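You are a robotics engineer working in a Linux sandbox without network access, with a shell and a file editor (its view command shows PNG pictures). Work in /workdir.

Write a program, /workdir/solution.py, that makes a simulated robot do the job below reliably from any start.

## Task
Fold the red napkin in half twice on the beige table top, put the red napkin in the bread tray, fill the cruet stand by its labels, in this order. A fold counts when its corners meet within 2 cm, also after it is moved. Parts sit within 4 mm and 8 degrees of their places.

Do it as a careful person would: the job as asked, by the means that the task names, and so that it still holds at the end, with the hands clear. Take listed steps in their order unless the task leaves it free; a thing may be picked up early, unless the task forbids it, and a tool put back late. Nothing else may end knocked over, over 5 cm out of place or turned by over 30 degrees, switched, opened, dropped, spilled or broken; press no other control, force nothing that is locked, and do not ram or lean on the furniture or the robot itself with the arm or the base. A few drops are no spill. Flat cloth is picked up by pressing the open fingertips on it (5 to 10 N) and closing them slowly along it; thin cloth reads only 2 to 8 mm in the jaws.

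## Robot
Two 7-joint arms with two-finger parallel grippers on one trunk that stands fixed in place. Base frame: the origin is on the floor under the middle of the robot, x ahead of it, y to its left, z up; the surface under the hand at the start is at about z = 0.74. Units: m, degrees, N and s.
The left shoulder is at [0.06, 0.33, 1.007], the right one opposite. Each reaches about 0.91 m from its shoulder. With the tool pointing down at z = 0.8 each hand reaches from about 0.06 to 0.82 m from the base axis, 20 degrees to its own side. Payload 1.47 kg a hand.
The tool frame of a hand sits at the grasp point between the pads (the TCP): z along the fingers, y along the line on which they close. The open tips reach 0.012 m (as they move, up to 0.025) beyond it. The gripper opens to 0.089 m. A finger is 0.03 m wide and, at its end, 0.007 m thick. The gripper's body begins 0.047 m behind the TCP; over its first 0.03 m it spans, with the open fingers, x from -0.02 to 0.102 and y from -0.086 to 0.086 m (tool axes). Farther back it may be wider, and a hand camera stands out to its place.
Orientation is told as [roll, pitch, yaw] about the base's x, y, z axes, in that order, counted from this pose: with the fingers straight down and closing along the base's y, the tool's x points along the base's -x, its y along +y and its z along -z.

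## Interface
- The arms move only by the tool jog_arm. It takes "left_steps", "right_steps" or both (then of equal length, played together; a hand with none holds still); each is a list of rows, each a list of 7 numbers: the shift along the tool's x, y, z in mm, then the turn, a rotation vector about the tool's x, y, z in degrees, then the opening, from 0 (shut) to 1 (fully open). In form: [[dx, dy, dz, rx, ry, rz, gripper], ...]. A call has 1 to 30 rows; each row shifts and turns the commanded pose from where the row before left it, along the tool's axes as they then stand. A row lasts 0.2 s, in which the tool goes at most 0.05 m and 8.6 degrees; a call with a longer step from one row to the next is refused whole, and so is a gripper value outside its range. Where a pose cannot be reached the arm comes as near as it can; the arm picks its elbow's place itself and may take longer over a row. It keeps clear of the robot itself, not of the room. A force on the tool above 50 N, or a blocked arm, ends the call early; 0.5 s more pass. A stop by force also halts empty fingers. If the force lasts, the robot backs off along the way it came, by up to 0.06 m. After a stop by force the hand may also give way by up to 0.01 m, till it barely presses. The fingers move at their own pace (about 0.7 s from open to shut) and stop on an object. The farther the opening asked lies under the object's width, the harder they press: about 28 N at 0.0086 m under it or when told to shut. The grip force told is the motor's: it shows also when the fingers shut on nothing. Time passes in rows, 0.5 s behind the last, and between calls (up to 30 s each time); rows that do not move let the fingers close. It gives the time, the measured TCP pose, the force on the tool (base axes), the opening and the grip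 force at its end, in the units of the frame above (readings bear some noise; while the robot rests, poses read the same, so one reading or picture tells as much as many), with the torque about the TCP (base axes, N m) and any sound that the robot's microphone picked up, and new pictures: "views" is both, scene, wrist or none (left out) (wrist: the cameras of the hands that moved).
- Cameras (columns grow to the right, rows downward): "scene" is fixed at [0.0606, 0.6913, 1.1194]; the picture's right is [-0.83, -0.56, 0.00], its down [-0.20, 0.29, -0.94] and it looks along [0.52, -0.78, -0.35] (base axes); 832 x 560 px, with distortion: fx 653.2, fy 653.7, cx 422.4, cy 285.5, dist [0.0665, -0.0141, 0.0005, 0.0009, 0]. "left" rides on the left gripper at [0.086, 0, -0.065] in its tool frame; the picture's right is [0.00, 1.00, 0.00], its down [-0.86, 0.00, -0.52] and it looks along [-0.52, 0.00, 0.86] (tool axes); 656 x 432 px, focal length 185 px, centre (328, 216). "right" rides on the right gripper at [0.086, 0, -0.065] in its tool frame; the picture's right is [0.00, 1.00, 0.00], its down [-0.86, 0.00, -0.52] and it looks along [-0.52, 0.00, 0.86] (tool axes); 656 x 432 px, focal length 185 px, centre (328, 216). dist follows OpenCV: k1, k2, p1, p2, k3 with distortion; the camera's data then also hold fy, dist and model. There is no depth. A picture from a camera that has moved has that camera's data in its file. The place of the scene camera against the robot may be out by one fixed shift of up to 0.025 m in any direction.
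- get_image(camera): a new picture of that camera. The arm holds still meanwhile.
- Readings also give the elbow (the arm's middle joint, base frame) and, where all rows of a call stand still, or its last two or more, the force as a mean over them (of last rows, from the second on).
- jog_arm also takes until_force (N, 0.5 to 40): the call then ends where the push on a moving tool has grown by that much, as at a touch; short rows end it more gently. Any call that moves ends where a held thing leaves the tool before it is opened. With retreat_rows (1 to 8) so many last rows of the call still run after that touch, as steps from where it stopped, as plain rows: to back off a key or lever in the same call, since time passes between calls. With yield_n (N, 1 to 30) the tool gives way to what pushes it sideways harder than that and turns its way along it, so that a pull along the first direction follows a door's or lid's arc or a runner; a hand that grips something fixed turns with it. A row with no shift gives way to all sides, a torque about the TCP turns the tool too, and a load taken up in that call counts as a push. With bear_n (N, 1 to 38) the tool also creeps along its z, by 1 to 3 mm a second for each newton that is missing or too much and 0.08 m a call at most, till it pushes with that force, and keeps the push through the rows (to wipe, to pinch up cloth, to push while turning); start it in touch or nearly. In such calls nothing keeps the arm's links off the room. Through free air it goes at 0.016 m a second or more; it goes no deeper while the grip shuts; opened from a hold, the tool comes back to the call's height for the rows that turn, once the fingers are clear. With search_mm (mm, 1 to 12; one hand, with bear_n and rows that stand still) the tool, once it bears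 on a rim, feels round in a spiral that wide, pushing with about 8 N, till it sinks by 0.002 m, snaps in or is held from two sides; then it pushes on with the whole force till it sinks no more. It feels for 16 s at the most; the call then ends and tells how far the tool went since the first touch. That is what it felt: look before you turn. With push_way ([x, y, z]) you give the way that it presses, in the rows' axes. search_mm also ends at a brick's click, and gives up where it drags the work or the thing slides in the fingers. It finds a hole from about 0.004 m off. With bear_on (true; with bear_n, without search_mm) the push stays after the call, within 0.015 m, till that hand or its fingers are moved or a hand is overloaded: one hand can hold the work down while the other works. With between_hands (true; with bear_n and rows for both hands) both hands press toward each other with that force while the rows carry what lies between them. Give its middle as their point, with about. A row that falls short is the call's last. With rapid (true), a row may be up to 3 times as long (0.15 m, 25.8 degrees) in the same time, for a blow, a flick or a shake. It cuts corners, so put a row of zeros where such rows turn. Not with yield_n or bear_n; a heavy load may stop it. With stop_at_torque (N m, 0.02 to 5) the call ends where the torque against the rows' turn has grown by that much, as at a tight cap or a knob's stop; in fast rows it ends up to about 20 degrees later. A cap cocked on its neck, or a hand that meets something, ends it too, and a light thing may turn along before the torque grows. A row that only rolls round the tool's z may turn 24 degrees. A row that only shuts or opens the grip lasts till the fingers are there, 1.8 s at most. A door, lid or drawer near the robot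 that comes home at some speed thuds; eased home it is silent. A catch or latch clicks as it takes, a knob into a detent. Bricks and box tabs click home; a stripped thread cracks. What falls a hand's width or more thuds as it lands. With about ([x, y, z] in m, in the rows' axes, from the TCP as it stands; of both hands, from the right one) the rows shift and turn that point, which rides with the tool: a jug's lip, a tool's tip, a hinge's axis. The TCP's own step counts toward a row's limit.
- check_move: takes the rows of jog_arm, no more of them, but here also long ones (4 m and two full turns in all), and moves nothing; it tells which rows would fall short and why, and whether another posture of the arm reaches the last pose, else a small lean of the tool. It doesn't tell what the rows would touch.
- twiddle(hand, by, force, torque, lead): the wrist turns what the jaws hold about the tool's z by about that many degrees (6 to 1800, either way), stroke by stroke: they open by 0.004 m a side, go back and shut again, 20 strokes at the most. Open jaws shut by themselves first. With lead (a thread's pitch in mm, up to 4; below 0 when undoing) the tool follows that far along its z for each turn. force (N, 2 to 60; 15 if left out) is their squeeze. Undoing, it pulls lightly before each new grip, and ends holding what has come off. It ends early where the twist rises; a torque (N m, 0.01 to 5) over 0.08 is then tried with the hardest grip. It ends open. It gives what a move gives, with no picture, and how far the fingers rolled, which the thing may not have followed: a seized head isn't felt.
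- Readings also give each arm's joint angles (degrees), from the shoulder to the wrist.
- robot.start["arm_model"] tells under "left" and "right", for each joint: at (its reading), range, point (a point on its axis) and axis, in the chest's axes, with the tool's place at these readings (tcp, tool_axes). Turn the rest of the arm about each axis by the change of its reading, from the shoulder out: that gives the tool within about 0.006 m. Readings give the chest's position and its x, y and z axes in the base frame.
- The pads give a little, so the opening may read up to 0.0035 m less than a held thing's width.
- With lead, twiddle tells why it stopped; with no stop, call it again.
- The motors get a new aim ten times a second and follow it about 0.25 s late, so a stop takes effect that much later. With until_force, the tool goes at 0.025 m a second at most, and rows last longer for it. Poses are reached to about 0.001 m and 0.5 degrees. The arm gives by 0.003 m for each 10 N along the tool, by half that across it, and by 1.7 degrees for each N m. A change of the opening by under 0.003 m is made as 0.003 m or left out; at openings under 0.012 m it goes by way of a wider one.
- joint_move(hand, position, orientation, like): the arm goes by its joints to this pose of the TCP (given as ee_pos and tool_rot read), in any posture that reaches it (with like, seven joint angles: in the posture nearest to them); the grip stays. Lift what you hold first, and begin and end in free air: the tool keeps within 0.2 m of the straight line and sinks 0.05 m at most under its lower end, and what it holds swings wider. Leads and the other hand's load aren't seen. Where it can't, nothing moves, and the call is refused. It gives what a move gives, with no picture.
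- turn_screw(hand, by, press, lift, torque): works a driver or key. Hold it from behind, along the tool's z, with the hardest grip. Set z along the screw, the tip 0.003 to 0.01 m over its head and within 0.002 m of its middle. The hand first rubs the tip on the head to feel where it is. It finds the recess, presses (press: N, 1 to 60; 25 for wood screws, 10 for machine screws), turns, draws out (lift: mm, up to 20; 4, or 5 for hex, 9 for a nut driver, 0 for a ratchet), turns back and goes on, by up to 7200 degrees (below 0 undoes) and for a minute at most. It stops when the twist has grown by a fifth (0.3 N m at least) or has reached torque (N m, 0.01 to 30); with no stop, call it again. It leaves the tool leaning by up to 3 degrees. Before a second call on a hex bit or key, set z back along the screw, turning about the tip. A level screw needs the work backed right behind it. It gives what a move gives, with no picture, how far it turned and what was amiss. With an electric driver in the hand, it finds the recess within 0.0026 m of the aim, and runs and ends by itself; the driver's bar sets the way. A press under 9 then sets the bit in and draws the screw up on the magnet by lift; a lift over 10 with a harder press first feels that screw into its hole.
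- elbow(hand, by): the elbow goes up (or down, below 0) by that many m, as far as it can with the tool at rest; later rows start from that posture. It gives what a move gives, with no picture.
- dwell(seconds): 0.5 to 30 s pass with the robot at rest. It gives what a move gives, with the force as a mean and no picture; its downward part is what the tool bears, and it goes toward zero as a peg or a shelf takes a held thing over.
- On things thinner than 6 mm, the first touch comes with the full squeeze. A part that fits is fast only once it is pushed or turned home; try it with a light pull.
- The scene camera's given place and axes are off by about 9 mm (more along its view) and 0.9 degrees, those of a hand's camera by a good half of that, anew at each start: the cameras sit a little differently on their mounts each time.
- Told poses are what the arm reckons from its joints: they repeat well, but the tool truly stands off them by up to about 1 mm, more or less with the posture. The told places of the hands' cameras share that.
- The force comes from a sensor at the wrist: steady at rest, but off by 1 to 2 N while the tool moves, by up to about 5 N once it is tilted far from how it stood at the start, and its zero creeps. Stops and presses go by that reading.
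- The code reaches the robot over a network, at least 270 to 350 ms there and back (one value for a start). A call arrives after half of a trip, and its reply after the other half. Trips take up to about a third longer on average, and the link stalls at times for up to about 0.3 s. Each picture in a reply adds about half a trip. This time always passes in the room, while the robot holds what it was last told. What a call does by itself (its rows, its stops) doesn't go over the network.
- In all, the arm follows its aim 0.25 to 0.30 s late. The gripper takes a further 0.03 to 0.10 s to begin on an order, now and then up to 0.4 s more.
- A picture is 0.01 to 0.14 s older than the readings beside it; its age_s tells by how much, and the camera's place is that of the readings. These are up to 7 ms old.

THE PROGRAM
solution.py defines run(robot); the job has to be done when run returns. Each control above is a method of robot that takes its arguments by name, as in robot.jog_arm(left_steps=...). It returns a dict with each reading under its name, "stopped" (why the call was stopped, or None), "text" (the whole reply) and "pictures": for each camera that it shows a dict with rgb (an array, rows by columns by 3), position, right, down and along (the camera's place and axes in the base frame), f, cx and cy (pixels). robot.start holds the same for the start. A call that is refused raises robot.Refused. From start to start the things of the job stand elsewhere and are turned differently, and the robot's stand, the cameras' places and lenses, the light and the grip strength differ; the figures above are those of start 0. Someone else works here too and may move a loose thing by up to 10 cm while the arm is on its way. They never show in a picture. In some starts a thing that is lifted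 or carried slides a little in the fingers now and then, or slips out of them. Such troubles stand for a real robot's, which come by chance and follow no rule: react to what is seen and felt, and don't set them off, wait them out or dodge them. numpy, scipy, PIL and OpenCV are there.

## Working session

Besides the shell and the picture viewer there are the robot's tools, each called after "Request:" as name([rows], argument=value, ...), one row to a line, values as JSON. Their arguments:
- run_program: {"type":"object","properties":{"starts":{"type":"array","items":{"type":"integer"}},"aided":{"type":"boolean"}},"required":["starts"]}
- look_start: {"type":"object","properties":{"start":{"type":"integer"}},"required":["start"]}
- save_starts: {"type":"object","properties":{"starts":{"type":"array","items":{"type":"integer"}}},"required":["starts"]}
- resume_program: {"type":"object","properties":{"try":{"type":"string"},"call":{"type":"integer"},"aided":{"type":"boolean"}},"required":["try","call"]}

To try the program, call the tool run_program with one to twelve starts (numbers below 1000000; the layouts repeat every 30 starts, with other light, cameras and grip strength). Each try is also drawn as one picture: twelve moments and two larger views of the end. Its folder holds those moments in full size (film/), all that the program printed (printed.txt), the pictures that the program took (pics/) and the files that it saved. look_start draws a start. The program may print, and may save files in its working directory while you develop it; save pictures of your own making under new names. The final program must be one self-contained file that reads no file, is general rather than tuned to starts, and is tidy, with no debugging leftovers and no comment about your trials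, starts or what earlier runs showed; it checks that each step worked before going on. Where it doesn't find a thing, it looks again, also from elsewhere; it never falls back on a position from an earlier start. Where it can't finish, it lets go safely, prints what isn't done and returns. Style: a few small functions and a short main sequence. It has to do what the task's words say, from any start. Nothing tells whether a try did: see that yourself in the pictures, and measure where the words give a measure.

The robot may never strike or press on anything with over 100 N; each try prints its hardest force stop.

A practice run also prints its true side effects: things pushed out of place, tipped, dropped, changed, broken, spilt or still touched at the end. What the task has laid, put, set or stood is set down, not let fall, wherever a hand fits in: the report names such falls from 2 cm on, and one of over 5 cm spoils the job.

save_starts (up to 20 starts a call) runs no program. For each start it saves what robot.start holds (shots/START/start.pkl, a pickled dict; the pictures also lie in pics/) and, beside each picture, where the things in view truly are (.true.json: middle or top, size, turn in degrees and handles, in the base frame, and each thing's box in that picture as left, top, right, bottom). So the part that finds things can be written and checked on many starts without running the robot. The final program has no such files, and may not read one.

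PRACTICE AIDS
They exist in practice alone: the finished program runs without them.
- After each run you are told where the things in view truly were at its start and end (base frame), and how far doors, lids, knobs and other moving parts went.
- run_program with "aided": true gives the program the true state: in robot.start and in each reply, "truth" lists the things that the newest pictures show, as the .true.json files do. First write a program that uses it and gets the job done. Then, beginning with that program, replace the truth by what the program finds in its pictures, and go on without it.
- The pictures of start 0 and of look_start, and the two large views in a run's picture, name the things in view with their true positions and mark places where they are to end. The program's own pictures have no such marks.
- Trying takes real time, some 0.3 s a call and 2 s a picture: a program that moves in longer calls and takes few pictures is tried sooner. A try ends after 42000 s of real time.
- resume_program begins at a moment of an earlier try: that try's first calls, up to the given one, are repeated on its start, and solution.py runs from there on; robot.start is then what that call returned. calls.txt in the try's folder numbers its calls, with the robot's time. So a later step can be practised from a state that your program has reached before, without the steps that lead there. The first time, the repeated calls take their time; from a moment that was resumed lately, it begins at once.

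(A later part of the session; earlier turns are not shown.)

```bash
cd /workdir; cat src/a_base.py src/b_rig.py
```

```text
"""Fold the napkin in half twice, lay it in the bread tray, then fill the cruet stand.

Lengths are in metres and angles in degrees, in the base frame. A hand's pose is
(x, y, z, spin, lean_x, lean_y): spin is the bearing of the camera side of the hand, and
lean is how far the fingers point towards +x and +y instead of straight down.
"""
import itertools

import cv2
import numpy as np
from scipy.ndimage import gaussian_filter1d, map_coordinates, minimum_filter1d
from scipy.optimize import least_squares, linear_sum_assignment
from scipy.spatial.transform import Rotation

HANDS = ("left", "right")
TABLE_Z = 0.74
OPEN = 0.0887
DOWN = np.diag([-1.0, 1.0, -1.0])


class Failed(Exception):
    """A step could not be finished."""


# ---------------------------------------------------------------- geometry

def vec(*parts):
    return np.hstack(parts).astype(float)


def norm(v):
    return np.linalg.norm(v, axis=-1)


def unit(v):
    return v / np.maximum(norm(v), 1e-9)[..., None]


def heading(angle):
    return np.stack([np.cos(np.radians(angle)), np.sin(np.radians(angle))], -1)


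def bearing(v):
    return np.degrees(np.arctan2(v[..., 1], v[..., 0]))


def wrap(angle, middle=0, period=360):
    return (angle - middle + period / 2) % period + middle - period / 2


def grid(*ranges):
    return np.stack(np.meshgrid(*ranges, indexing="ij"), -1).reshape(-1, len(ranges))


def turned(rotvec):
    return Rotation.from_rotvec(rotvec, degrees=True).as_matrix()


def tool_axes(pose):
    """The tool's x, y and z as columns, for one pose or many."""
    spin, lean_x, lean_y = np.moveaxis(pose[..., 3:6], -1, 0)
    return (turned(np.stack([lean_y, -lean_x, 0 * spin], -1))
            @ turned(np.stack([0 * spin, 0 * spin, spin + 180], -1)) @ DOWN)


def box(centre, half, rotvec=(0, 0, 0), rounding=0.0):
    return vec(centre), vec(half), turned(rotvec), rounding


def distance_to(points, boxes):
    """Signed distance from each point to the nearest box."""
    nearest = np.full(points.shape[:-1], 1.0)
    for centre, half, axes, rounding in boxes:
        out = np.abs((points - centre) @ axes) - half
        nearest = np.minimum(nearest, norm(np.maximum(out, 0)) + np.minimum(out.max(-1), 0) - rounding)
    return nearest


# ---------------------------------------------------------------- kinematics

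class Arm:
    """Kinematics and bulk of one arm; every method works on many postures at once."""

    def __init__(self, start, hand):
        model, chest = start["arm_model"][hand], vec(start["chest position"])
        self.sign = 1 if hand == "left" else -1
        self.points, self.axes = np.array(model["point"]) + chest, unit(np.array(model["axis"]))
        self.tcp, self.tool = model["tcp"] + chest, np.array(model["tool_axes"]).T
        self.zero, self.limits = vec(model["at"]), np.array(model["range"]) + [6, -6]
        self.shoulder = self.points[0]

    def forward(self, joints):
        """TCP, tool axes, and the point and axis of each joint."""
        rot, shift = np.tile(np.eye(3), (len(joints), 1, 1)), np.zeros((len(joints), 3))
        points, axes = [], []
        for point, axis, angle in zip(self.points, self.axes, (joints - self.zero).T):
            points.append(rot @ point + shift)
            axes.append(rot @ axis)
            rot = rot @ turned(np.outer(angle, axis))
            shift = points[-1] - rot @ point
        return rot @ self.tcp + shift, rot @ self.tool, np.stack(points, 1), np.stack(axes, 1)

    def inverse(self, poses, swing):
        """Joint angles with the third one held at swing, and whether they reach the poses."""
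        outward, goal = bearing(poses[:, :2] - self.shoulder[:2]), tool_axes(poses)
        joints = np.tile(vec(0, 15, 0, 95, 0, 60, 0), (len(poses), 1))
        joints[:, 2] = swing
        joints[:, 0] = -self.sign * outward - 0.7 * joints[:, 2]
        joints[:, 6] = self.sign * (poses[:, 3] - outward)
        for _ in range(25):
            tcp, tool, points, axes = self.forward(joints)
            error = np.c_[poses[:, :3] - tcp, 0.3 * Rotation.from_matrix(goal @ tool.mT).as_rotvec()]
            slopes = np.concatenate([np.cross(axes, tcp[:, None] - points), 0.3 * axes], 2)
            slopes[:, 2] = 0
            step = np.degrees(slopes @ np.linalg.solve(slopes.mT @ slopes + 2e-4 * np.eye(6), error[..., None]))[..., 0]
            joints = np.clip(joints + step / np.maximum(1, norm(step) / 30)[:, None], *self.limits.T)
        return joints, (norm(error) < 0.001) & (joints[:, 3] > 30) & (joints[:, 5] > 8)

    def clearance(self, joints, opening, boxes):
        """Least distance from the arm and its hand to the boxes; the arm counts with a margin."""
        tcp, tool, points, axes = self.forward(joints)
        elbow, wrist = points[:, 3], points[:, 5]
        knee = wrist - axes[:, 4] * ((wrist - elbow) * axes[:, 4]).sum(1, keepdims=True)
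        spine = np.stack([elbow, knee, 0.7 * knee + 0.3 * wrist, 0.4 * knee + 0.6 * wrist, wrist], 1)
        links = np.concatenate([spine, spine - 0.08 * axes[:, [3, 3, 3, 5, 5]], points[:, 6:]], 1)
        hand, radii = hand_balls(tcp, tool, opening)
        return np.minimum((distance_to(links, boxes) - 0.066).min(1), (distance_to(hand, boxes) - radii).min(1))


def hand_balls(tcp, tool, opening):
    """Centres and radii of balls that cover a hand with its camera."""
    finger = [(x, side * (opening / 2 + y), z, r) for x in (-0.011, 0.011) for side in (-1, 1)
              for y, z, r in ((0.004, 0.02, 0.005), (0.004, 0.005, 0.005), (0.018, -0.018, 0.011),
                              (0.025, -0.035, 0.012), (0.03, -0.052, 0.012))]
    body = [(0, y, z, 0.04) for y in (-0.022, 0.022) for z in (-0.105, -0.14)]
    balls = np.array(finger + body + [(0.086, 0, -0.07, 0.03), (0.06, 0, -0.11, 0.02)])
    return tcp[..., None, :] + balls[:, :3] @ tool.mT, balls[:, 3]


def furniture(table):
    """Keep-out zones round the table's middle: the cabinet, its handle, the mixer and the leaflet."""
    middle = vec(table, TABLE_Z)
    return [box(middle + (0.25, -0.895, 0), (0.5, 0.5, 2)), box(middle + (-0.28, -0.92, 0), (0.04, 0.5, 0.52)),
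            box(middle + (-0.1, 0.75, 0), (0.25, 0.3, 0.2)),
            box(middle + (0.235, 0.035, 0.124), (0.17, 0.285, 0.01), (0, -54, 0))]


# ---------------------------------------------------------------- cameras

class View:
    """One picture of a hand's camera, whose place is put right by shift (picture axes)."""

    def __init__(self, picture, shift=(0, 0, 0)):
        self.rgb = picture["rgb"].astype(np.float32)
        self.axes = np.c_[picture["right"], picture["down"], picture["along"]]
        self.position = picture["position"] + self.axes @ shift
        self.focal, self.middle = picture["f"], vec(picture["cx"], picture["cy"])
        self.clear = np.ones(self.rgb.shape[:2], np.float32)
        self.tones = np.log(self.rgb + 20)
        smooth = cv2.GaussianBlur(self.tones, (0, 0), 0.6)
        down, right = np.gradient(smooth, axis=(0, 1))
        self.slopes = np.stack([(right * right).sum(2), (right * down).sum(2), (down * down).sum(2)], -1)

    def hide_fingers(self, tcp, tool, width):
        """Mark the pixels that the fingers, and anything between them, may cover."""
        tip, half = 0.012 if width > 0.085 else 0.026, width / 2
        finger = np.array([(0.017, 0, 0), (0.017, 0.011, 0), (0.017, 0.014, -0.025), (0.02, 0.04, -0.036),
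                           (0.02, 0.05, -0.055), (-0.017, 0, -0.055), (-0.017, -0.001, 0)]) + (0, half, tip)
        shapes = [self.project(tcp + finger * (1, side, 1) @ tool.T).astype(np.int32) for side in (-1, 1)]
        for shape in shapes if width > 0.045 else [np.concatenate(shapes)]:
            cv2.fillConvexPoly(self.clear, cv2.convexHull(shape), 0)
        self.clear[shapes[0][3, 1]:] = 0
        return self

    def project(self, points):
        rays = (points - self.position) @ self.axes
        return self.middle + self.focal * rays[..., :2] / np.maximum(rays[..., 2:], 1e-3)

    def sample(self, image, points):
        """An image derived from the picture, read at these points; 0 outside it."""
        pixels = self.project(points).astype(np.float32).reshape(-1, 1, 2)
        parts = [cv2.remap(image, pixels[i:i + 30000], None, cv2.INTER_LINEAR) for i in range(0, len(pixels), 30000)]
        return np.concatenate(parts).reshape(points.shape[:-1] + image.shape[2:])

    def sees(self, points):
        return self.sample(self.clear, points) > 0.99


# Stretches of an open finger's outline as its camera sees it (tool axes, mm).
FINGER_OUTLINE = np.array([[(15, 50.2, 10.1), (15, 48, 10.1)], [(10, 44.5, 10), (-10, 44.5, 10)],
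                           [(-15, 44.9, 7), (-15, 44.9, -16)], [(15, 53.1, -18), (15, 52.7, -6)],
                           [(15, 52.1, 2), (15, 52, 9)]]) / 1000


def calibrate(pictures, tcp, tool):
    """The camera's shift on its mount, from where its open fingers show in the pictures."""
    view = View(pictures[-1])
    bright = np.max([p["rgb"].mean(2) for p in pictures], 0)
    lines = tcp + np.stack([FINGER_OUTLINE, FINGER_OUTLINE[:, ::-1] * (1, -1, 1)]).reshape(-1, 2, 3) @ tool.T
    points = np.linspace(lines[:, 0], lines[:, 1], 5, axis=1).reshape(-1, 3)
    along = unit(view.project(lines[:, 1]) - view.project(lines[:, 0])).repeat(5, 0)
    outward = np.c_[-along[:, 1], along[:, 0]]

    def pixels(shift):
        return view.project(points - (shift @ view.axes.T)[..., None, :])

    def shade(where):
        return map_coordinates(bright, [where[..., 1], where[..., 0]], order=1) + 10

    shifts = grid(*[np.arange(-0.021, 0.022, 0.0015)] * 3)
    contrast = np.log(shade(pixels(shifts) + 1.5 * outward) / shade(pixels(shifts) - 1.5 * outward))
    shift, steps = shifts[contrast.sum(1).argmax()], np.linspace(-3, 3, 25)
    for _ in range(3):
        rise = np.maximum(np.diff(shade(pixels(shift)[:, None] + steps[:, None] * outward[:, None])), 0) ** 2 + 1e-6
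        edge = pixels(shift) + outward * (rise @ (steps[1:] + steps[:-1]) / 2 / rise.sum(1))[:, None]
        shift = least_squares(lambda mm: ((pixels(mm / 1000) - edge) * outward).sum(1), shift * 1000,
                              loss="soft_l1", f_scale=0.4).x / 1000
    return shift


# ---------------------------------------------------------------- motion

class Rig:
    """The robot, its latest readings and what is known about its cameras."""

    def __init__(self, robot):
        self.robot, self.reading = robot, robot.start
        self.arms = {hand: Arm(robot.start, hand) for hand in HANDS}
        self.opening = dict.fromkeys(HANDS, OPEN)
        self.shifts = dict.fromkeys(HANDS, np.zeros(3))

    def call(self, control, **arguments):
        self.reading = getattr(self.robot, control)(**arguments)
        return self.reading["stopped"]

    def joints(self, hand):
        return vec(self.reading[hand + "_joint angles"])

    def width(self, hand):
        return self.reading[hand + "_grip_width"]

    def tool(self, hand):
        return Rotation.from_euler("xyz", self.reading[hand + "_tool_rot"], degrees=True).as_matrix() @ DOWN

    def pose(self, hand):
        tcp, tool = vec(self.reading[hand + "_ee_pos"]), self.tool(hand)
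        lean = np.degrees(np.arccos(min(1, -tool[2, 2]))) * unit(tool[:2, 2])
        spin = bearing(turned([-lean[1], lean[0], 0]) @ tool[:, 0])
        arm = self.arms[hand]
        return vec(tcp, wrap(spin, bearing(tcp - arm.shoulder) + arm.sign * self.joints(hand)[6]), lean)

    def picture(self, hand):
        return self.robot.get_image(camera=hand)["pictures"][hand]

    def look(self, hand):
        view = View(self.picture(hand), self.shifts[hand])
        return view.hide_fingers(self.pose(hand)[:3], self.tool(hand), self.width(hand))

    def move(self, ways, step=0.04, **options):
        """Take each hand along straight lines through its waypoints; returns why it stopped early, if it did.

        A waypoint may give: to (the pose or its first part), by (a shift), z, spin, lean, opening, rows.
        """
        ways = {hand: way if isinstance(way, list) else [way] for hand, way in ways.items()}
        paths = {hand: [vec(self.pose(hand), self.opening[hand])] for hand in ways}
        for points in itertools.zip_longest(*ways.values(), fillvalue={}):
            goals = [waypoint(path[-1], point) for path, point in zip(paths.values(), points)]
            spans = [goal - path[-1] for path, goal in zip(paths.values(), goals)]
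            count = max([p.get("rows", 1) for p in points] + [norm(s[:3]) / step for s in spans]
                        + [(abs(s[3]) + norm(s[4:6])) / 8 for s in spans])
            for path, goal in zip(paths.values(), goals):
                path.extend(np.linspace(path[-1], goal, int(np.ceil(count)) + 1)[1:])
        rows = {hand: as_rows(np.array(path)) for hand, path in paths.items()}
        for first in range(0, len(next(iter(rows.values()))), 30):
            part = {hand: rows[hand][first:first + 30] for hand in rows}
            stopped = self.call("jog_arm", **{hand + "_steps": part[hand] for hand in part}, **options)
            self.opening.update({hand: part[hand][-1][6] * OPEN for hand in part})
            if stopped:
                return stopped
            slack = 0.03 if "bear_n" in options else 0.012
            if any(norm(self.pose(hand)[:3] - paths[hand][first + len(part[hand])][:3]) > slack for hand in part):
                log('SHORT', [(h, self.pose(h), paths[h][-1]) for h in part])
                return "fell short"
        return None

    def swing_to(self, hand, joints):
        """Go to a posture by the joints."""
        tcp, tool = self.arms[hand].forward(joints[None])[:2]
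        angles = Rotation.from_matrix(tool[0] @ DOWN).as_euler("xyz", degrees=True)
        return self.call("joint_move", hand=hand, position=tcp[0].tolist(), orientation=angles.tolist(),
                         like=joints.tolist())

    def travel(self, hand, pose, boxes=()):
        """Go to a pose through free air, with the elbow as square as the boxes allow."""
        swings = vec(0, -20, -40)
        joints, reached = self.arms[hand].inverse(np.tile(pose, (3, 1)), swings)
        room = np.minimum(self.arms[hand].clearance(joints, OPEN, boxes), 0.03) + 1e-4 * swings
        return self.swing_to(hand, joints[np.where(reached, room, -1).argmax()])

    def rest(self, hand):
        """Bring a raised hand to its resting place, out of the other one's way; the right arm folds up first."""
        if hand == "left":
            postures = self.arms[hand].inverse(vec(0.28, 0.42, 1.1, 20, 0, 0)[None], 0)[0]
        else:
            postures = [vec(base, -45, 0, 90, 0, 135, 90) for base in (min(self.joints(hand)[0], 30), 30)]
        for joints in postures:
            if np.abs(joints - self.joints(hand)).max() > 3:
                self.swing_to(hand, joints)


def waypoint(state, point):
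    """The pose and opening that a waypoint asks for, starting from state."""
    state = state.copy()
    for key, first in (("to", 0), ("z", 2), ("spin", 3), ("lean", 4), ("opening", 6)):
        if key in point:
            state[first:first + np.size(point[key])] = point[key]
    state[:3] += point.get("by", 0)
    return state


def as_rows(path):
    tools = tool_axes(path)
    shifts = (np.diff(path[:, :3], axis=0)[:, None] @ tools[:-1])[:, 0]
    turns = Rotation.from_matrix(tools[:-1].mT @ tools[1:]).as_rotvec(degrees=True)
    return np.c_[1000 * shifts, turns, np.clip(path[1:, 6] / OPEN, 0, 1)].tolist()
```

```bash
cd /workdir; cat src/e_napkin.py src/f_cloth.py
```

```text
# ---------------------------------------------------------------- seeing the napkin

SIDE = 0.32
SPREAD_AT = vec(-0.175, 0.17)


def left_of(v):
    return np.stack([-v[..., 1], v[..., 0]], -1)


def redness(view):
    return cv2.GaussianBlur(view.tones @ np.float32([1, -2, 1]), (0, 0), 0.7)


class Napkin:
    """The napkin's outline where all views agree on it, anticlockwise with a point every 2 mm."""

    def __init__(self, views, middle, z=TABLE_Z + 0.002):
        cells = grid(*[np.arange(-0.3, 0.3, 0.001)] * 2) + middle
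        points = np.c_[cells, np.full(len(cells), z)]
        seen = np.array([view.sees(points) for view in views])
        red = np.array([view.sample(redness(view), points) for view in views]) > 0.25
        mask = ((red | ~seen).all(0) & seen.any(0)).reshape(600, 600).astype(np.uint8)
        mask = cv2.morphologyEx(mask, cv2.MORPH_OPEN, np.ones((3, 3)))
        contours = cv2.findContours(mask, cv2.RETR_EXTERNAL, cv2.CHAIN_APPROX_NONE)[0]
        contour = max(contours, key=cv2.contourArea, default=np.zeros((1, 1, 2), np.int32))
        self.area = cv2.contourArea(contour) * 1e-6 / SIDE ** 2
        if self.area < 0.08:
            raise Failed("the napkin is not in sight")
        line = gaussian_filter1d(cells[0] + 0.001 * contour[:, 0, ::-1], 1.5, axis=0, mode="wrap")
        run = np.r_[0, np.cumsum(norm(np.diff(line, axis=0)))]
        self.outline = np.stack([np.interp(np.arange(0, run[-1], 0.002), run, part) for part in line.T], 1)

    def at(self, index):
        return self.outline[index % len(self.outline)]

    def angles(self, span):
        """The inner angle at every point of the outline, measured over span points each way."""
        ahead, back = (np.roll(self.outline, shift, 0) - self.outline for shift in (-span, span))
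        return (bearing(back) - bearing(ahead)) % 360

    def tips(self):
        angles = self.angles(12)
        return np.flatnonzero((angles == minimum_filter1d(angles, 31, mode="wrap")) & (angles < 135))

    def straight_run(self, tip, way):
        """For how many points the outline runs nearly straight on from a tip."""
        points = self.at(tip + way * np.arange(166)) - self.at(tip)
        bulge = np.tril(np.abs(left_of(unit(points)) @ points.T)).max(1)
        return int(np.argmax(np.r_[bulge > 0.004 + 0.03 * norm(points), True])) - 1

    def corner(self, way, among=True):
        """The outermost corner in a direction, where the two edges that lead to it cross."""
        index = np.where(among, self.outline @ way, -np.inf).argmax()
        lines = [(self.at(index + side * np.arange(4, 11)).mean(0), self.at(index + side * np.arange(11, 18)).mean(0))
                 for side in (-1, 1)]
        normals = np.array([left_of(unit(b - a)) for a, b in lines])
        crossing = np.linalg.lstsq(normals, [n @ a for n, (a, b) in zip(normals, lines)])[0]
        return crossing if norm(crossing - self.at(index)) < 0.008 else self.at(index)

    def corners(self):
        """The four outermost corners, anticlockwise from the near right one."""
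        turn = wrap(cv2.minAreaRect(np.float32(1000 * self.outline))[2], 0, 90)
        return np.array([self.corner(way) for way in heading(turn + vec(-135, -45, 45, 135))])

    def missing(self):
        """How much of each corner is missing, going by the middles of its two edges."""
        corners, normals, levels = self.corners(), [], []
        for a, b in zip(corners, np.roll(corners, -1, 0)):
            ends = self.outline[norm(self.outline - (a + np.outer([0.25, 0.75], b - a))[:, None]).argmin(1)]
            normals.append(left_of(unit(ends[1] - ends[0])))
            levels.append(normals[-1] @ ends[0])
        crossings = [np.linalg.lstsq([normals[i - 1], normals[i]], [levels[i - 1], levels[i]])[0] for i in range(4)]
        return norm(np.array(crossings)[:, None] - self.outline).min(1)


def look_at_napkin(rig, middle):
    rig.move({"left": dict(to=vec(middle + (0, 0.1), 1.03, 90, 0, 0), opening=OPEN),
              "right": dict(to=vec(middle - (0, 0.1), 1.03, -90, 0, 0), opening=OPEN)})
    return Napkin([rig.look(hand) for hand in HANDS], middle)


# ---------------------------------------------------------------- handling the napkin
# A hold is (offset, spin, lean): a hand's place, spin and lean along the line that the hands share.

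FINGERTIP, PINCH_WIDTH, PINCH_Z = 0.024, 0.04, 0.767
FOLD_AT, FOLD_LINE = vec(-0.18, 0.175), 25
# For so many layers: opening, pressing force, cloth left outside the pinch, and least thickness in the jaws.
PINCHES = {1: (0.04, 7, 0.001, 0.0006), 2: (0.052, 10, 0.003, 0.0025), 4: (0.058, 10, 0.004, 0.003)}


def in_reach(arm, pose, level=False):
    """The pose with the least further lean about the fingertips that the arm needs; level keeps both equally low."""
    way = heading(pose[3]) if level else unit(pose[:2] - arm.shoulder[:2])
    poses = np.tile(pose, (13, 1))
    poses[:, 4:] += np.outer([0, 8, -8, 15, -15, 22, -22, 30, -30, 38, -38, 45, -45], way)
    poses[:, :3] -= FINGERTIP * (tool_axes(poses)[..., 2] + UP)
    reached = arm.inverse(poses, 0)[1]
    return poses[reached.argmax()] if reached.any() else None if level else poses[0]


def hold_poses(rig, holds, place, z, line, level=False):
    return {hand: in_reach(rig.arms[hand], vec(place + offset * heading(line), z, line + spin, lean * heading(line)), level)
            for hand, (offset, spin, lean) in holds.items()}


def hand_spin(arm, at, axis, turn, goal):
    """A spin along this axis that leaves the wrist room to turn on by turn on its way to goal."""
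    outward = bearing(np.array([at, goal]) - arm.shoulder[:2])
    spins = wrap(axis + vec(0, 180), outward[0])
    strain = np.maximum(np.abs(spins - outward[0]), np.abs(spins + turn - outward[1]))
    return spins[(np.maximum(strain, 160) - arm.sign * np.sin(np.radians(spins + turn))).argmin()]


def room_to_pinch(scene, pose, opening=PINCH_WIDTH):
    if pose is None or pose[0] < scene.table[0] - 0.36 or pose[1] > scene.table[1] + 0.345:
        return False
    balls, radii = hand_balls(pose[:3] - 0.005 * UP, tool_axes(pose), opening)
    return (distance_to(balls, scene.obstacles()) - radii).min() > 0.003


def hands_apart(poses):
    (left, radii), (right, _) = (hand_balls(pose[:3], tool_axes(pose), PINCH_WIDTH) for pose in poses.values())
    return (norm(left[:, None] - right) - radii[:, None] - radii).min() > 0.02


def pinch(rig, poses, layers=1, outward=vec(0, 0)):
    """Pinch up the cloth at each hand's pose and lift it a little; lets go again unless all hands hold enough.

    At an edge the inner finger stands still, so that the layers are not dragged over each other.
    """
    opening, force, _, least = PINCHES[layers]
    if rig.move({hand: [dict(to=pose + (0, 0, 0.08, 0, 0, 0), opening=opening), dict(to=pose, rows=3)]
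                 for hand, pose in poses.items()}, step=0.048):
        rig.move({hand: dict(by=(0, 0, 0.05)) for hand in poses})
        return False
    for _ in range(3):
        gap = max(map(rig.width, poses))
        if gap > 0.015:
            rig.opening.update(dict.fromkeys(poses, gap))
            shut = dict(opening=0, by=vec(outward * (0.003 - gap / 2), 0), rows=gap / (0.004 if outward.any() else 0.007))
            rig.move({hand: [dict(rows=5), shut] for hand in poses}, bear_n=force)
    rig.move({hand: dict(by=(0, 0, 0.02)) for hand in poses})
    peek(rig, 'pinched', *(poses if layers > 1 else ()))
    widths = vec(*map(rig.width, poses))
    if (least < widths).all() and (widths < 0.02).all():
        return True
    rig.move({hand: dict(z=pose[2] + 0.004) for hand, pose in poses.items()})
    let_go(rig, poses, layers, outward)
    return False


def let_go(rig, hands, layers=1, outward=vec(0, 0)):
    """Undo a pinch; at an edge the outer finger strokes the pleat flat."""
    opening = PINCHES[layers][0]
    stroke = dict(opening=opening, by=vec(outward * (opening / 2 - 0.003), 0), rows=opening / (0.005 if outward.any() else 0.014))
    if STROKE[layers] and outward.any():
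        rig.move({hand: [dict(rows=4), stroke] for hand in hands}, bear_n=STROKE[layers])
        rig.move({hand: dict(by=(0, 0, 0.07), rows=3) for hand in hands})
    else:
        rig.move({hand: [stroke, {}, dict(by=(0, 0, 0.07), rows=2)] for hand in hands})


def carry(rig, holds, stops):
    """Take the held cloth through (place, height, line, rows) stops."""
    poses = [(hold_poses(rig, holds, place, z, line), rows) for place, z, line, rows in stops]
    return rig.move({hand: [dict(to=pose[hand], rows=rows) for pose, rows in poses] for hand in holds}, step=0.048)


def hoist(rig, holds, lines, place, z):
    """Lift the held cloth clear and bring it to hang over a place, turning it from one line to the other."""
    here = np.mean([rig.pose(hand)[:2] for hand in holds], 0)
    stops = [(here + share * (place - here), z - 0.1 * (1 - share) * (z > 1), lines[0] + share * (lines[1] - lines[0]), 3)
             for share in (0.1, 0.6, 1, 1)]
    carry(rig, holds, stops)
    peek(rig, 'hang', 'scene')


def lay(rig, holds, lines, end, side, length):
    """Lift cloth that will hang by this length and lay it on the table as far as end.

    The hands move to the right of their line, or with side -1 to its left.
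    """
    way, touch, line = side * heading(lines[1] - 90), TABLE_Z + 0.002 + length, lines[1]
    start = end - (length - 0.01) * way
    hoist(rig, holds, lines, start - 0.03 * way, touch + 0.025)
    carry(rig, holds, [(start + 0.02 * way, touch - 0.012, line, 3),
                       (end - 0.02 * way, PINCH_Z + 0.014, line, length / 0.025), (end, PINCH_Z + 0.002, line, 2)])
    peek(rig, 'laid', *holds)


def hem_spots(napkin, first, last, way):
    """Choices of (place, outward) for pinching near both ends of a straight stretch of outline, and the way inward."""
    along = unit(napkin.at(last) - napkin.at(first))
    inward = 0.021 * way * left_of(along)
    return [[(napkin.at(end + side * way * slide) + inward, -side * along) for slide in (7, 14, 21, 28)]
            for end, side in ((first, 1), (last, -1))], inward


def lifting_pairs(napkin, free_side):
    """Pairs of places that may be neighbouring corners, as (merit, choices, inward or None).

    What hung lowest, towards free_side, is the surest.
    """
    angles, free = napkin.angles(12), free_side * (napkin.outline - napkin.outline.mean(0))[:, 0]
    for pair in map(list, itertools.combinations(napkin.tips(), 2)):
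        tips = napkin.outline[pair]
        outward = [unit(napkin.at(tip) - (napkin.at(tip - 12) + napkin.at(tip + 12)) / 2) for tip in pair]
        merit = 1.5 * min(norm(tips[0] - tips[1]), SIDE) + 2 * free[pair].max() - 0.0015 * np.maximum(angles[pair] - 90, 0).sum()
        yield (merit - (napkin.area > 0.7),
               [[(tip - depth * out, out) for depth in (0.019, 0.03, 0.045)] for tip, out in zip(tips, outward)], None)
    for tip, way in itertools.product(napkin.tips(), (-1, 1) if free_side else ()):
        count = napkin.straight_run(tip, way)
        pair = [tip, min((tip + way * np.arange(max(count - 20, 0), count + 1)) % len(angles), key=lambda i: angles[i])]
        length, blunt = norm(napkin.at(pair[0]) - napkin.at(pair[1])), np.minimum(np.abs(angles[pair] - 90), 60)
        if length > 0.17:
            yield (0.3 + 1.5 * length + np.sort(free[pair]) @ (0.3, 2) - blunt @ (0.002, 0.001), *hem_spots(napkin, *pair, way))
    if napkin.area > 0.85:
        ends, lengths = norm(napkin.corners()[:, None] - napkin.outline).argmin(1), side_lengths(napkin.corners())
        for side in range(4):
            pair = ends[[side, side - 3]]
            yield (2 + 6 * (lengths[side] - lengths[side - 2]) + np.sort(free[pair]) @ (0.15, 0.5), *hem_spots(napkin, *pair, 1))


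def plan_pinches(rig, scene, choices):
    """Poses for both hands at the first free choices, the line between them, and the holds along it."""
    spots = [next(((at, out) for at, out in end if room_to_pinch(scene, vec(at, PINCH_Z, bearing(out), 0, 0))), None)
             for end in choices]
    if None in spots:
        return None
    spots.sort(key=lambda spot: -spot[0] @ (0.2, 1))
    across = spots[0][0] - spots[1][0]
    line, poses, holds = wrap(bearing(across), 90), {}, {}
    for (hand, arm), (at, out) in zip(rig.arms.items(), spots):
        turn, offset = wrap(90 * arm.sign - bearing(out), 90 - line), arm.sign * (norm(across) / 2 + 0.003)
        spin = hand_spin(arm, at, bearing(out), turn, scene.table + SPREAD_AT + (-0.15, offset))
        poses[hand], holds[hand] = in_reach(arm, vec(at, PINCH_Z, spin, 0, 0), level=True), (offset, spin + turn - 90, 0)
    if all(room_to_pinch(scene, pose) for pose in poses.values()) and hands_apart(poses):
        if hands_apart(hold_poses(rig, holds, scene.table + SPREAD_AT, 1, 90)):
            return poses, line, holds
    return None


def shake_out(rig, scene, pairs):
    """Lift the napkin by the best pair of places, let it hang and lay it out; returns the side of its free edge."""
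    middle = scene.table + SPREAD_AT
    for _, choices, inward in pairs:
        if plan := plan_pinches(rig, scene, choices):
            break
    else:
        raise Failed("the napkin cannot be reached")
    poses, line, holds = plan
    log('pair', inward is not None, False, poses['left'].round(2), poses['right'].round(2))
    if not pinch(rig, poses, 1, vec(0, 0) if inward is None else -unit(inward)):
        return None
    if inward is not None:
        side = np.sign(heading(line - 90) @ inward)
        lay(rig, holds, (line, 90), middle - (0.124 * side, 0), -side, SIDE - 0.02)
        let_go(rig, holds, 1, vec(-side, 0))
        return side
    wider = {hand: (offset + 0.02 * np.sign(offset), spin, 0) for hand, (offset, spin, _) in holds.items()}
    carry(rig, wider, [(middle + (0, 0.04), 1.0, 90, 1)])
    rig.move({"right": dict(to=vec(middle[0], rig.pose("left")[1] - 0.37))}, until_force=2.5)
    half = min((rig.pose("left")[1] - rig.pose("right")[1]) / 2 - 0.005, 0.15)
    holds = {hand: (half * np.sign(offset), spin, 0) for hand, (offset, spin, _) in holds.items()}
    lay(rig, holds, (90, 90), middle - (0.11, 0), -1, 0.25)
    let_go(rig, holds)
    return 1


def side_lengths(corners):
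    return norm(np.roll(corners, -1, 0) - corners)


def clean_edge(napkin, free_side):
    """The ends of the near or far edge, if it lies flat with both its corners out."""
    if napkin.area < 0.9:
        return None
    corners, missing = napkin.corners(), napkin.missing()
    lengths = side_lengths(corners)
    for first in (1, 3) if free_side > 0 else (3, 1):
        ends, hung_free = [first, first - 3], (first == 1) == (free_side > 0)
        if lengths[first] > 0.31 and missing[ends].max() < 0.012 and lengths[::2].min() > (0.29 if hung_free else 0.308):
            return corners[ends]
    return None


def spread(rig, scene):
    """Work the napkin open until it lies flat; returns the corners of the edge to lift it by."""
    chance, free_side, best = np.random.default_rng(0), 0, 0
    for k in range(ROUNDS):
        rig.robot.tag = f'look{k}'
        napkin = look_at_napkin(rig, scene.table + SPREAD_AT)
        corners = napkin.corners()
        log('ROUND', k, 'call', rig.robot.calls, 'area', round(napkin.area, 3), side_lengths(corners), napkin.missing()); nap()
        if (edge := clean_edge(napkin, free_side)) is not None:
            return edge
        doubt, best = 0.08 * (napkin.area < best + 0.03 and napkin.area < 0.8), max(best, napkin.area)
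        pairs = sorted(lifting_pairs(napkin, free_side), key=lambda pair: doubt * chance.normal() - pair[0])
        free_side = shake_out(rig, scene, pairs) or free_side
    raise Failed("the napkin does not lie flat")


def edge_pinch(rig, ends, layers, goal_line):
    """Poses, line and holds for pinching an edge by both its corners; hands close together lean apart."""
    opening, _, margin, _ = PINCHES[layers]
    left, right = sorted(ends, key=lambda end: -end @ (0.2, 1))
    line, span, holds = wrap(bearing(left - right), 90), norm(left - right), {}
    for (hand, arm), end in zip(rig.arms.items(), (left, right)):
        spin = hand_spin(arm, end, line, goal_line - line, end)
        holds[hand] = (arm.sign * (span / 2 - 0.014), spin - line, -6 * arm.sign * (span < 0.2))
    place = ends.mean(0) + (margin + opening / 2) * left_of(unit(ends[1] - ends[0]))
    return hold_poses(rig, holds, place, PINCH_Z, line, level=True), line, holds


def widened(holds, by):
    return {hand: (offset + by / 2 * np.sign(offset), spin, lean) for hand, (offset, spin, lean) in holds.items()}


def free_corners(rig, place, way):
    """The two corners that lie ahead of the hands, each as its own hand sees it."""
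    found = []
    for hand in HANDS:
        napkin = Napkin([rig.look(hand)], place)
        sideways = unit(rig.pose(hand)[:2] - place)
        found.append(napkin.corner(way + sideways, (napkin.outline - place) @ way > 0.045))
    return np.array(found)


def fold(rig, scene, ends, layers, goal_line):
    """Lift the napkin by an edge, lay its lower half down, and set the held corners on the free ones.

    The edge's ends are given anticlockwise. Returns the way that this edge then faces, or None if the pinch failed.
    """
    opening, _, margin, _ = PINCHES[layers]
    outward, taken = -left_of(unit(ends[1] - ends[0])), margin + opening - 0.003
    poses, line, holds = edge_pinch(rig, ends, layers, goal_line)
    if not pinch(rig, poses, layers, outward):
        return None
    side = np.sign(heading(line - 90) @ outward)
    way, swing = side * heading(goal_line - 90), SIDE / 2 - taken
    crease, upright = scene.table + FOLD_AT - SIDE / 4 * way, PINCH_Z + swing
    taut = widened(holds, 0.004)
    hoist(rig, taut, (line, goal_line), crease + (SIDE / 2 + 0.045) * way, upright + SIDE / 2 + 0.02)
    halfway = crease + 0.55 * swing * way
    carry(rig, taut, [(crease + (SIDE / 2 - 0.005) * way, upright + SIDE / 2 - 0.015, goal_line, 4),
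                      (crease - 0.012 * way, upright - 0.005, goal_line, 8),
                      (halfway, PINCH_Z + 0.7 * swing, goal_line, 5)])
    rig.robot.tag = 'half'
    targets = free_corners(rig, halfway, way)
    log('targets', targets.round(3).tolist(), 'span', round(norm(targets[0] - targets[1]), 3), round(norm(ends[0] - ends[1]), 3)); nap('half')
    line = wrap(bearing(targets[0] - targets[1]), goal_line)
    way = side * heading(line - 90)
    holds = widened(holds, min(norm(targets[0] - targets[1]) - norm(ends[0] - ends[1]), 0.004))
    end = targets.mean(0) - taken * way
    carry(rig, holds, [(end - 0.012 * way, PINCH_Z + 0.03, line, 4), (end, PINCH_Z + 0.004, line, 3)])
    peek(rig, 'laid', *holds)
    let_go(rig, holds, layers, way)
    return way


def short_end(rig, scene, napkin):
    """The end of the doubled napkin that the hands take more easily."""
    def strain(ends):
        poses = edge_pinch(rig, ends, 2, FOLD_LINE + 90)[0]
        if not all(room_to_pinch(scene, pose, PINCHES[2][0]) for pose in poses.values()):
            return np.inf
        return sum(norm(pose[4:]) for pose in poses.values()) + 100 * (not hands_apart(poses))

    return min(napkin.corners()[[[1, 2], [3, 0]]], key=strain)


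def put_in_tray(rig, scene, napkin, hem_way, open_way):
    """Lift the folded napkin by all layers of its open edge, beside the corners, and lay it in the tray."""
    opening, _, margin, _ = PINCHES[4]
    stack, other = napkin.corner(open_way + hem_way), napkin.corner(open_way - hem_way)
    line = wrap(bearing(stack - other), bearing(open_way) + 90, 180)
    outward, taken = heading(line - 90), margin + opening - 0.003
    offset = (SIDE / 4 - INSET) * np.sign(hem_way @ heading(line))
    holds = {"left": (offset, wrap(line, -60, 180) - line, 0)}
    place = stack + SIDE / 4 * unit(other - stack) - (margin + opening / 2) * outward
    rig.rest("right")
    if not pinch(rig, hold_poses(rig, holds, place, PINCH_Z + 0.003, line, level=True), 4, outward):
        return False
    goal = wrap(scene.tray[2] + 90, line, 180)
    way, length = heading(goal - 90), SIDE / 2 - taken
    end, low = scene.tray[:2] + (SIDE / 4 - taken) * way, PINCH_Z + 0.008
    hoist(rig, holds, (line, goal), end - (length - 0.015) * way, low + length + 0.075)
    carry(rig, holds, [(end - (length - 0.015) * way, low + length + 0.015, goal, 3), (end - 0.008 * way, low + 0.02, goal, 6)])
    rig.move({hand: dict(to=pose) for hand, pose in hold_poses(rig, holds, end, low, goal, level=True).items()}, step=0.008)
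    peek(rig, 'laid', *holds)
    let_go(rig, holds, 4, way)
    return True
```

```bash
cd /workdir; cat src/c_find.py src/d_cruets.py src/dev.py w/x2.py
```

```text
# ---------------------------------------------------------------- finding rigid things

SHORT, TALL = 0.062, 0.095
CRUETS = {"salt": SHORT, "pepper": SHORT, "oil": TALL, "vinegar": TALL, "herbs": SHORT}
UP = vec(0, 0, 1)
RING_PITCH, RING_FLOOR, RING_TOP = 0.05, 0.005, 0.025


def edge_score(views, outline):
    """How well outlines follow edges in the views, from 0 to 1; outline(view) gives their points and tangents."""
    total, seen, most = 0, 0, 0
    for view in views:
        points, tangents = outline(view)
        u, v = np.moveaxis(unit(view.project(points + 0.002 * tangents) - view.project(points)), -1, 0)
        uu, uv, vv = np.moveaxis(view.sample(view.slopes, points), -1, 0)
        along = uu * u * u + 2 * uv * u * v + vv * v * v
        rise = np.maximum(np.sqrt(np.abs(uu + vv - along)) - np.sqrt(np.abs(along)), 0)
        weight = view.sees(points)
        total, seen, most = total + (weight * rise / (rise + 0.08)).sum(-1), seen + weight.sum(-1), points.shape[-2]
    return total / np.maximum(seen, 0.8 * most * min(len(views), 2))


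def refine(score, guess, steps):
    """Climb from a guess to the nearest top of score; returns the place and its score."""
    offsets = grid(*[(0, -1, 1, -2, 2)] * len(guess)) * steps
    for scale in (0.5, 0.25, 0.1):
        values = score(guess + scale * offsets)
        guess = guess + scale * offsets[values.argmax()]
    return guess, values.max()


def search(score, middle, reach, steps):
    """The best place within reach of middle, and its score."""
    places = middle + grid(*[np.arange(-r, r + s / 2, s) for r, s in zip(reach, steps)])
    values = np.concatenate([score(places[i:i + 3000]) for i in range(0, len(places), 3000)])
    return max((refine(score, place, steps) for place in places[np.argsort(-values)[:4]]), key=lambda hit: hit[1])


def placed(places, points, directions=False):
    """Points (or directions) of a thing's own frame, for the thing standing at each (x, y, turn)."""
    turned_points = points @ turned(np.outer(places[:, 2], UP)).mT
    return turned_points if directions else turned_points + np.c_[places[:, :2], np.full(len(places), TABLE_Z)][:, None]


def segments(ends, count):
    """Points and tangents along straight lines."""
    ends = np.array(ends, float)
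    points = np.linspace(ends[:, 0], ends[:, 1], count, axis=1)
    return points.reshape(-1, 3), unit(ends[:, 1] - ends[:, 0]).repeat(count, 0)


def circle(centre, radius, count):
    out = np.c_[heading(np.arange(count) * 360 / count), np.zeros(count)]
    return centre + radius * out, np.cross(UP, out)


def find_shape(views, parts, middle, reach, steps):
    """Where a thing with these outline parts stands, as (x, y, turn), and how well it fits there."""
    points, tangents = (np.concatenate(column) for column in zip(*parts))

    def score(places):
        outline = placed(places, points), placed(places, tangents, directions=True)
        return edge_score(views, lambda view: outline)

    return search(score, middle, reach, vec(steps))


def find_table(views):
    """The table's middle, from its near and left edges."""
    edges = segments([[(-0.378, -0.1, 0), (-0.378, 0.34, 0)], [(-0.36, 0.359, 0), (0.1, 0.359, 0)]], 25)
    return find_shape(views, [edges], vec(0.63, 0.02, 0), (0.14, 0.14, 0), (0.003, 0.003, 1))


def find_tray(views, middle, reach):
    sides = [[turned(turn * UP) @ (0.115, y, 0.035) for y in (-0.09, 0.09)] for turn in range(0, 360, 90)]
    return find_shape(views, [segments(sides, 8)], middle, reach, (0.005, 0.005, 3))


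def slots(stand, x=0.0, z=RING_FLOOR):
    """The five places along the stand, from left to right."""
    return placed(stand[None], np.array([(x, RING_PITCH * (2 - i), z) for i in range(5)]))[0]


def find_stand(views, middle, reach):
    """The stand's middle ring and its turn, from the rims of the rings and the frames of the labels."""
    parts = []
    for y in RING_PITCH * np.arange(-2, 3):
        parts.append(circle(vec(0, y, RING_TOP), 0.0185, 8))
        parts.append(segments([[(x, y - 0.014, 0.004), (x, y + 0.014, 0.004)] for x in (-0.023, -0.036)], 2))
        parts.append(segments([[(-0.026, y + s, 0.004), (-0.033, y + s, 0.004)] for s in (-0.0213, 0.0213)], 2))
    return find_shape(views, parts, middle, reach, (0.003, 0.003, 1.5))


def cruet_outline(height, feet, up):
    """The outline of cruets with these feet and axes, as edge_score wants it."""
    if height == SHORT:
        sides, cap, collar = [(0.012, 0.0157), (0.024, 0.016), (0.035, 0.0155), (0.045, 0.0143)], 0.0135, 0.05
    else:
        sides, cap, collar = [(0.02, 0.0158), (0.04, 0.0158), (0.058, 0.0158), (0.087, 0.0085)], 0.0085, 0.08
    marks = [(z, r, turn, 1) for z, r in sides for turn in (-90, 90)]
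    marks += [(height - 0.002, cap, turn, 0) for turn in range(0, 360, 36)]
    marks += [(collar, cap, turn, 0) for turn in (-45, 0, 45)]
    z, radius, turn, lengthwise = np.array(marks).T[..., None]
    up = np.broadcast_to(up, feet.shape)[:, None]

    def outline(view):
        across = unit(np.cross(up, view.position - feet[:, None] - height * up))
        out = np.cos(np.radians(turn)) * np.cross(across, up) + np.sin(np.radians(turn)) * across
        return feet[:, None] + z * up + radius * out, np.where(lengthwise, up, np.cross(up, out))

    return outline


def upright_score(views, height, z=TABLE_Z):
    return lambda places: edge_score(views, cruet_outline(height, np.c_[places, np.full(len(places), z)], UP))


# ---------------------------------------------------------------- cruets

GRIP_HEIGHT, CARRY_Z, WIDE, LOOSE = 0.047, 0.93, 0.054, 0.040
PLATE = 0.004


class Scene:
    """Where things were last seen; the stand and the tray as (x, y, turn)."""

    def __init__(self, table, stand, tray, cruets):
        self.table, self.stand, self.tray, self.cruets = table, stand, tray, cruets
        self.rings = {}

    def obstacles(self, *but):
        things = {name: box(vec(at, TABLE_Z), (0.004, 0.004, CRUETS[name] - 0.01), rounding=0.013)
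                  for name, at in self.cruets.items()}
        things["rings"] = box(vec(self.stand[:2], TABLE_Z), (0.022, 0.122, RING_TOP), (0, 0, self.stand[2]))
        things["plate"] = box(slots(self.stand, -0.009, 0)[2], (0.034, 0.128, 0.004), (0, 0, self.stand[2]))
        things["tray"] = box(vec(self.tray[:2], TABLE_Z), (0.1, 0.1, 0.018), (0, 0, self.tray[2]), 0.018)
        return furniture(self.table) + [thing for name, thing in things.items() if name not in but]


def hold_pose(foot, spin, tilt):
    """Hand poses that hold an upright cruet with its foot at this point."""
    pose = np.c_[np.tile(foot, (len(spin), 1)), spin, np.asarray(tilt)[..., None] * heading(spin)]
    pose[:, :3] += (0, 0, GRIP_HEIGHT) - 0.008 * tool_axes(pose)[..., 2]
    return pose


def best_hold(arm, foot, tilt, opening, boxes, start=None):
    """The roomiest way to hold a cruet there: its merit, the pose, and the posture over it."""
    offset, swing = grid(np.arange(-135, 136, 15), [0] if arm.sign > 0 else [0, -20, -40]).T
    poses = hold_pose(foot, bearing(foot[:2] - arm.shoulder[:2]) + offset, tilt)
    raised = poses.copy()
    raised[:, 2] = CARRY_Z
    (low, low_ok), (high, high_ok) = arm.inverse(poses, swing), arm.inverse(raised, swing)
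    way = np.linspace(low, high, 4)
    if start is not None:
        way = np.concatenate([way, np.linspace(start + 0 * high, high, 12)[2:]])
    room = arm.clearance(way.reshape(-1, 7), opening, boxes).reshape(len(way), -1).min(0)
    merit = np.minimum(room, 0.015) - 1e-4 * abs(tilt) - 2e-5 * np.abs(offset) - 3e-5 * np.abs(swing)
    best = np.where(low_ok & high_ok, merit, -1).argmax()
    return merit[best] if low_ok[best] and high_ok[best] else -1, poses[best], high[best]


def best_hand(rig, scene, name, source, target, in_stand):
    """Merit, hand and tilt of the best way to carry a cruet from source to target."""
    options = []
    for hand, tilt in itertools.product(HANDS, (0, 15, 28, 40)):
        arm = rig.arms[hand]
        if max(norm(source[:2] - arm.shoulder[:2]), norm(target[:2] - arm.shoulder[:2])) < 0.74 + 0.004 * tilt:
            pick = best_hold(arm, source, tilt, WIDE, scene.obstacles(name))[0]
            place = best_hold(arm, target, tilt, LOOSE, scene.obstacles(name, *(("rings", "plate") if in_stand else ())))[0]
            options.append((min(pick, place) + 0.1 * max(pick, place), hand, tilt))
    return max(options, default=(-1, None, 0))


# ================================================================ DEV
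import os, re, pickle, time, traceback
np.set_printoptions(precision=3, suppress=True, linewidth=170)
START = int(re.findall(r'start(\d+)', os.getcwd())[-1]) if 'start' in os.getcwd() else -1
TRUTH = {}
_log = open('log.txt', 'a') if START >= 0 else None
_t0 = time.time()
def log(*a):
    if _log: _log.write(' '.join(map(str, a)) + '\n'); _log.flush()
class Spy:
    def __init__(s, robot):
        s.r = robot; s.start = robot.start; s.Refused = robot.Refused; s.n = 0; s.calls = 0; s.last = robot.start; s.tag = ''; s.take(robot.start); s.rig = None
    def take(s, o):
        tr = o.get('truth')
        if tr:
            for t in (tr['things'] if isinstance(tr, dict) else tr): TRUTH[t['name']] = t
        if 'left_ee_pos' in o: s.last = o
    def __getattr__(s, name):
        def f(**kw):
            s.calls += 1
            try: o = getattr(s.r, name)(**kw)
            except s.Refused as e:
                log('REFUSED', name, str(e)[:200]); raise
            s.take(o)
            if o.get('stopped'): log(f'  #{s.calls} t{o.get("time")} STOP', o['stopped'][:90])
            if name != 'get_image':
                m = re.findall(r'(?:sound|heard|thud|click)[^\n]*', o.get('text', ''))
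                if m: log(f'  #{s.calls} SOUND', m)
            for h, p in (o.get('pictures') or {}).items():
                pickle.dump(dict(pic=p, truth=dict(TRUTH), last={k: v for k, v in s.last.items() if k not in ('pictures', 'arm_model')},
                                 shift=s.rig.shifts.get(h) if s.rig else None), open(f'shot_{s.calls:03d}_{h}_{s.tag}.pkl', 'wb'))
            return o
        return f
def say(rig, hand, tag=''):
    o = rig.reading
    log(f"#{rig.robot.calls} t{o['time']} wall{time.time()-_t0:.0f} {tag} {hand}", rig.pose(hand), 'q', rig.joints(hand).round(), 'F', o[hand + '_wrist_force'], 'w', o[hand + '_grip_width'])
def devrig(robot):
    spy = Spy(robot); rig = Rig(spy); spy.rig = rig; return rig
def nap(tag=''):
    n = TRUTH.get('red napkin')
    if n:
        c = np.array(n['own_corners']); d = np.sort([norm(a - b) for a, b in itertools.combinations(c, 2)])
        log('  NAP', tag, n['own_corners'], 'top', n['top_z'], 'mm', (1000 * d).round().astype(int))
def peek(rig, tag, *cams):
    rig.robot.tag = tag
    for c in cams: rig.picture(c)
    for h in HANDS: say(rig, h, tag)
    if cams: nap(tag)
def dev_start(rig):
    """table from truth, calibration, hands to the look pose"""
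    rig.robot.tag = 'cal'
    pics = {h: [rig.robot.start['pictures'][h]] if 'pictures' in rig.robot.start and h in rig.robot.start['pictures'] else [] for h in HANDS}
    rig.travel('left', vec(.40, .22, 1.1, 90, 0, 0)); pics['left'].append(rig.picture('left'))
    T = vec(TRUTH['beige table top']['top'][:2]); mid = T + SPREAD_AT
    rig.rest('right')
    for h, s in zip(HANDS, (1, -1)):
        rig.travel(h, vec(mid + (0, .1 * s), 1.03, 90 * s, 0, 0)); pics[h].append(rig.picture(h))
        rig.shifts[h] = calibrate(pics[h], rig.pose(h)[:3], rig.tool(h)); log('shift', h, rig.shifts[h])
    pickle.dump((T, rig.shifts), open(f'/workdir/w/state_{START}.pkl', 'wb'))
    return T
def dev_resume(rig):
    T, rig.shifts = pickle.load(open(f'/workdir/w/state_{START}.pkl', 'rb')); return T
ROUNDS = 7
STROKE = {1: 0 if START % 60 < 30 else 3, 2: 3, 4: 4}
INSET = 0.02 if START % 120 < 60 else 0.032
TRY = int(re.findall(r'runs/(\d+)', os.getcwd())[-1]) if 'runs' in os.getcwd() else 0
NM = dict(salt='salt cellar', pepper='pepper pot', oil='oil cruet', vinegar='vinegar cruet', herbs='herb shaker')
def true_scene(T):
    tr = TRUTH['bread tray']; st = vec(TRUTH['cruet stand']['centre'][:2])
    return Scene(T, vec(st + (.009, 0), 0), vec(tr['centre'][:2], wrap(tr['yaw'], 0, 90)), {n: vec(TRUTH[NM[n]]['centre'][:2]) for n in NM if NM[n] in TRUTH})
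def look(rig, scene, tag):
    rig.robot.tag = 'look' + tag; n = look_at_napkin(rig, scene.table + SPREAD_AT); rig.picture('scene')
    log('ROUND', tag, 'call', rig.robot.calls, 'area', round(n.area, 3), side_lengths(n.corners()), n.corners().round(3).tolist()); nap(); return n
def cloth(rig,sc,ends):
    for k in range(2):
        hem=fold(rig,sc,ends,1,FOLD_LINE); n=look(rig,sc,'F1')
        if hem is not None: break
        ends=spread(rig,sc)
    if n.area>.62: return
    for k in range(2):
        op=fold(rig,sc,short_end(rig,sc,n),2,FOLD_LINE+90); n=look(rig,sc,'F2')
        if op is not None: break
    if n.area>.36: return
    for k in range(2):
        if put_in_tray(rig,sc,n,hem,op): break
        rig.travel('right',vec(sc.table+SPREAD_AT-(0,.1),1.03,-90,0,0)); n=look(rig,sc,'F3')
    rig.move({'left':dict(to=vec(sc.tray[:2]+(-.04,0),.93),opening=OPEN)}); peek(rig,'tray','left','scene')
def run(robot):
    rig=devrig(robot); spy=rig.robot
    try:
        T=dev_start(rig); sc=true_scene(T)
        cloth(rig,sc,spread(rig,sc))
    except Exception: log(traceback.format_exc())
```

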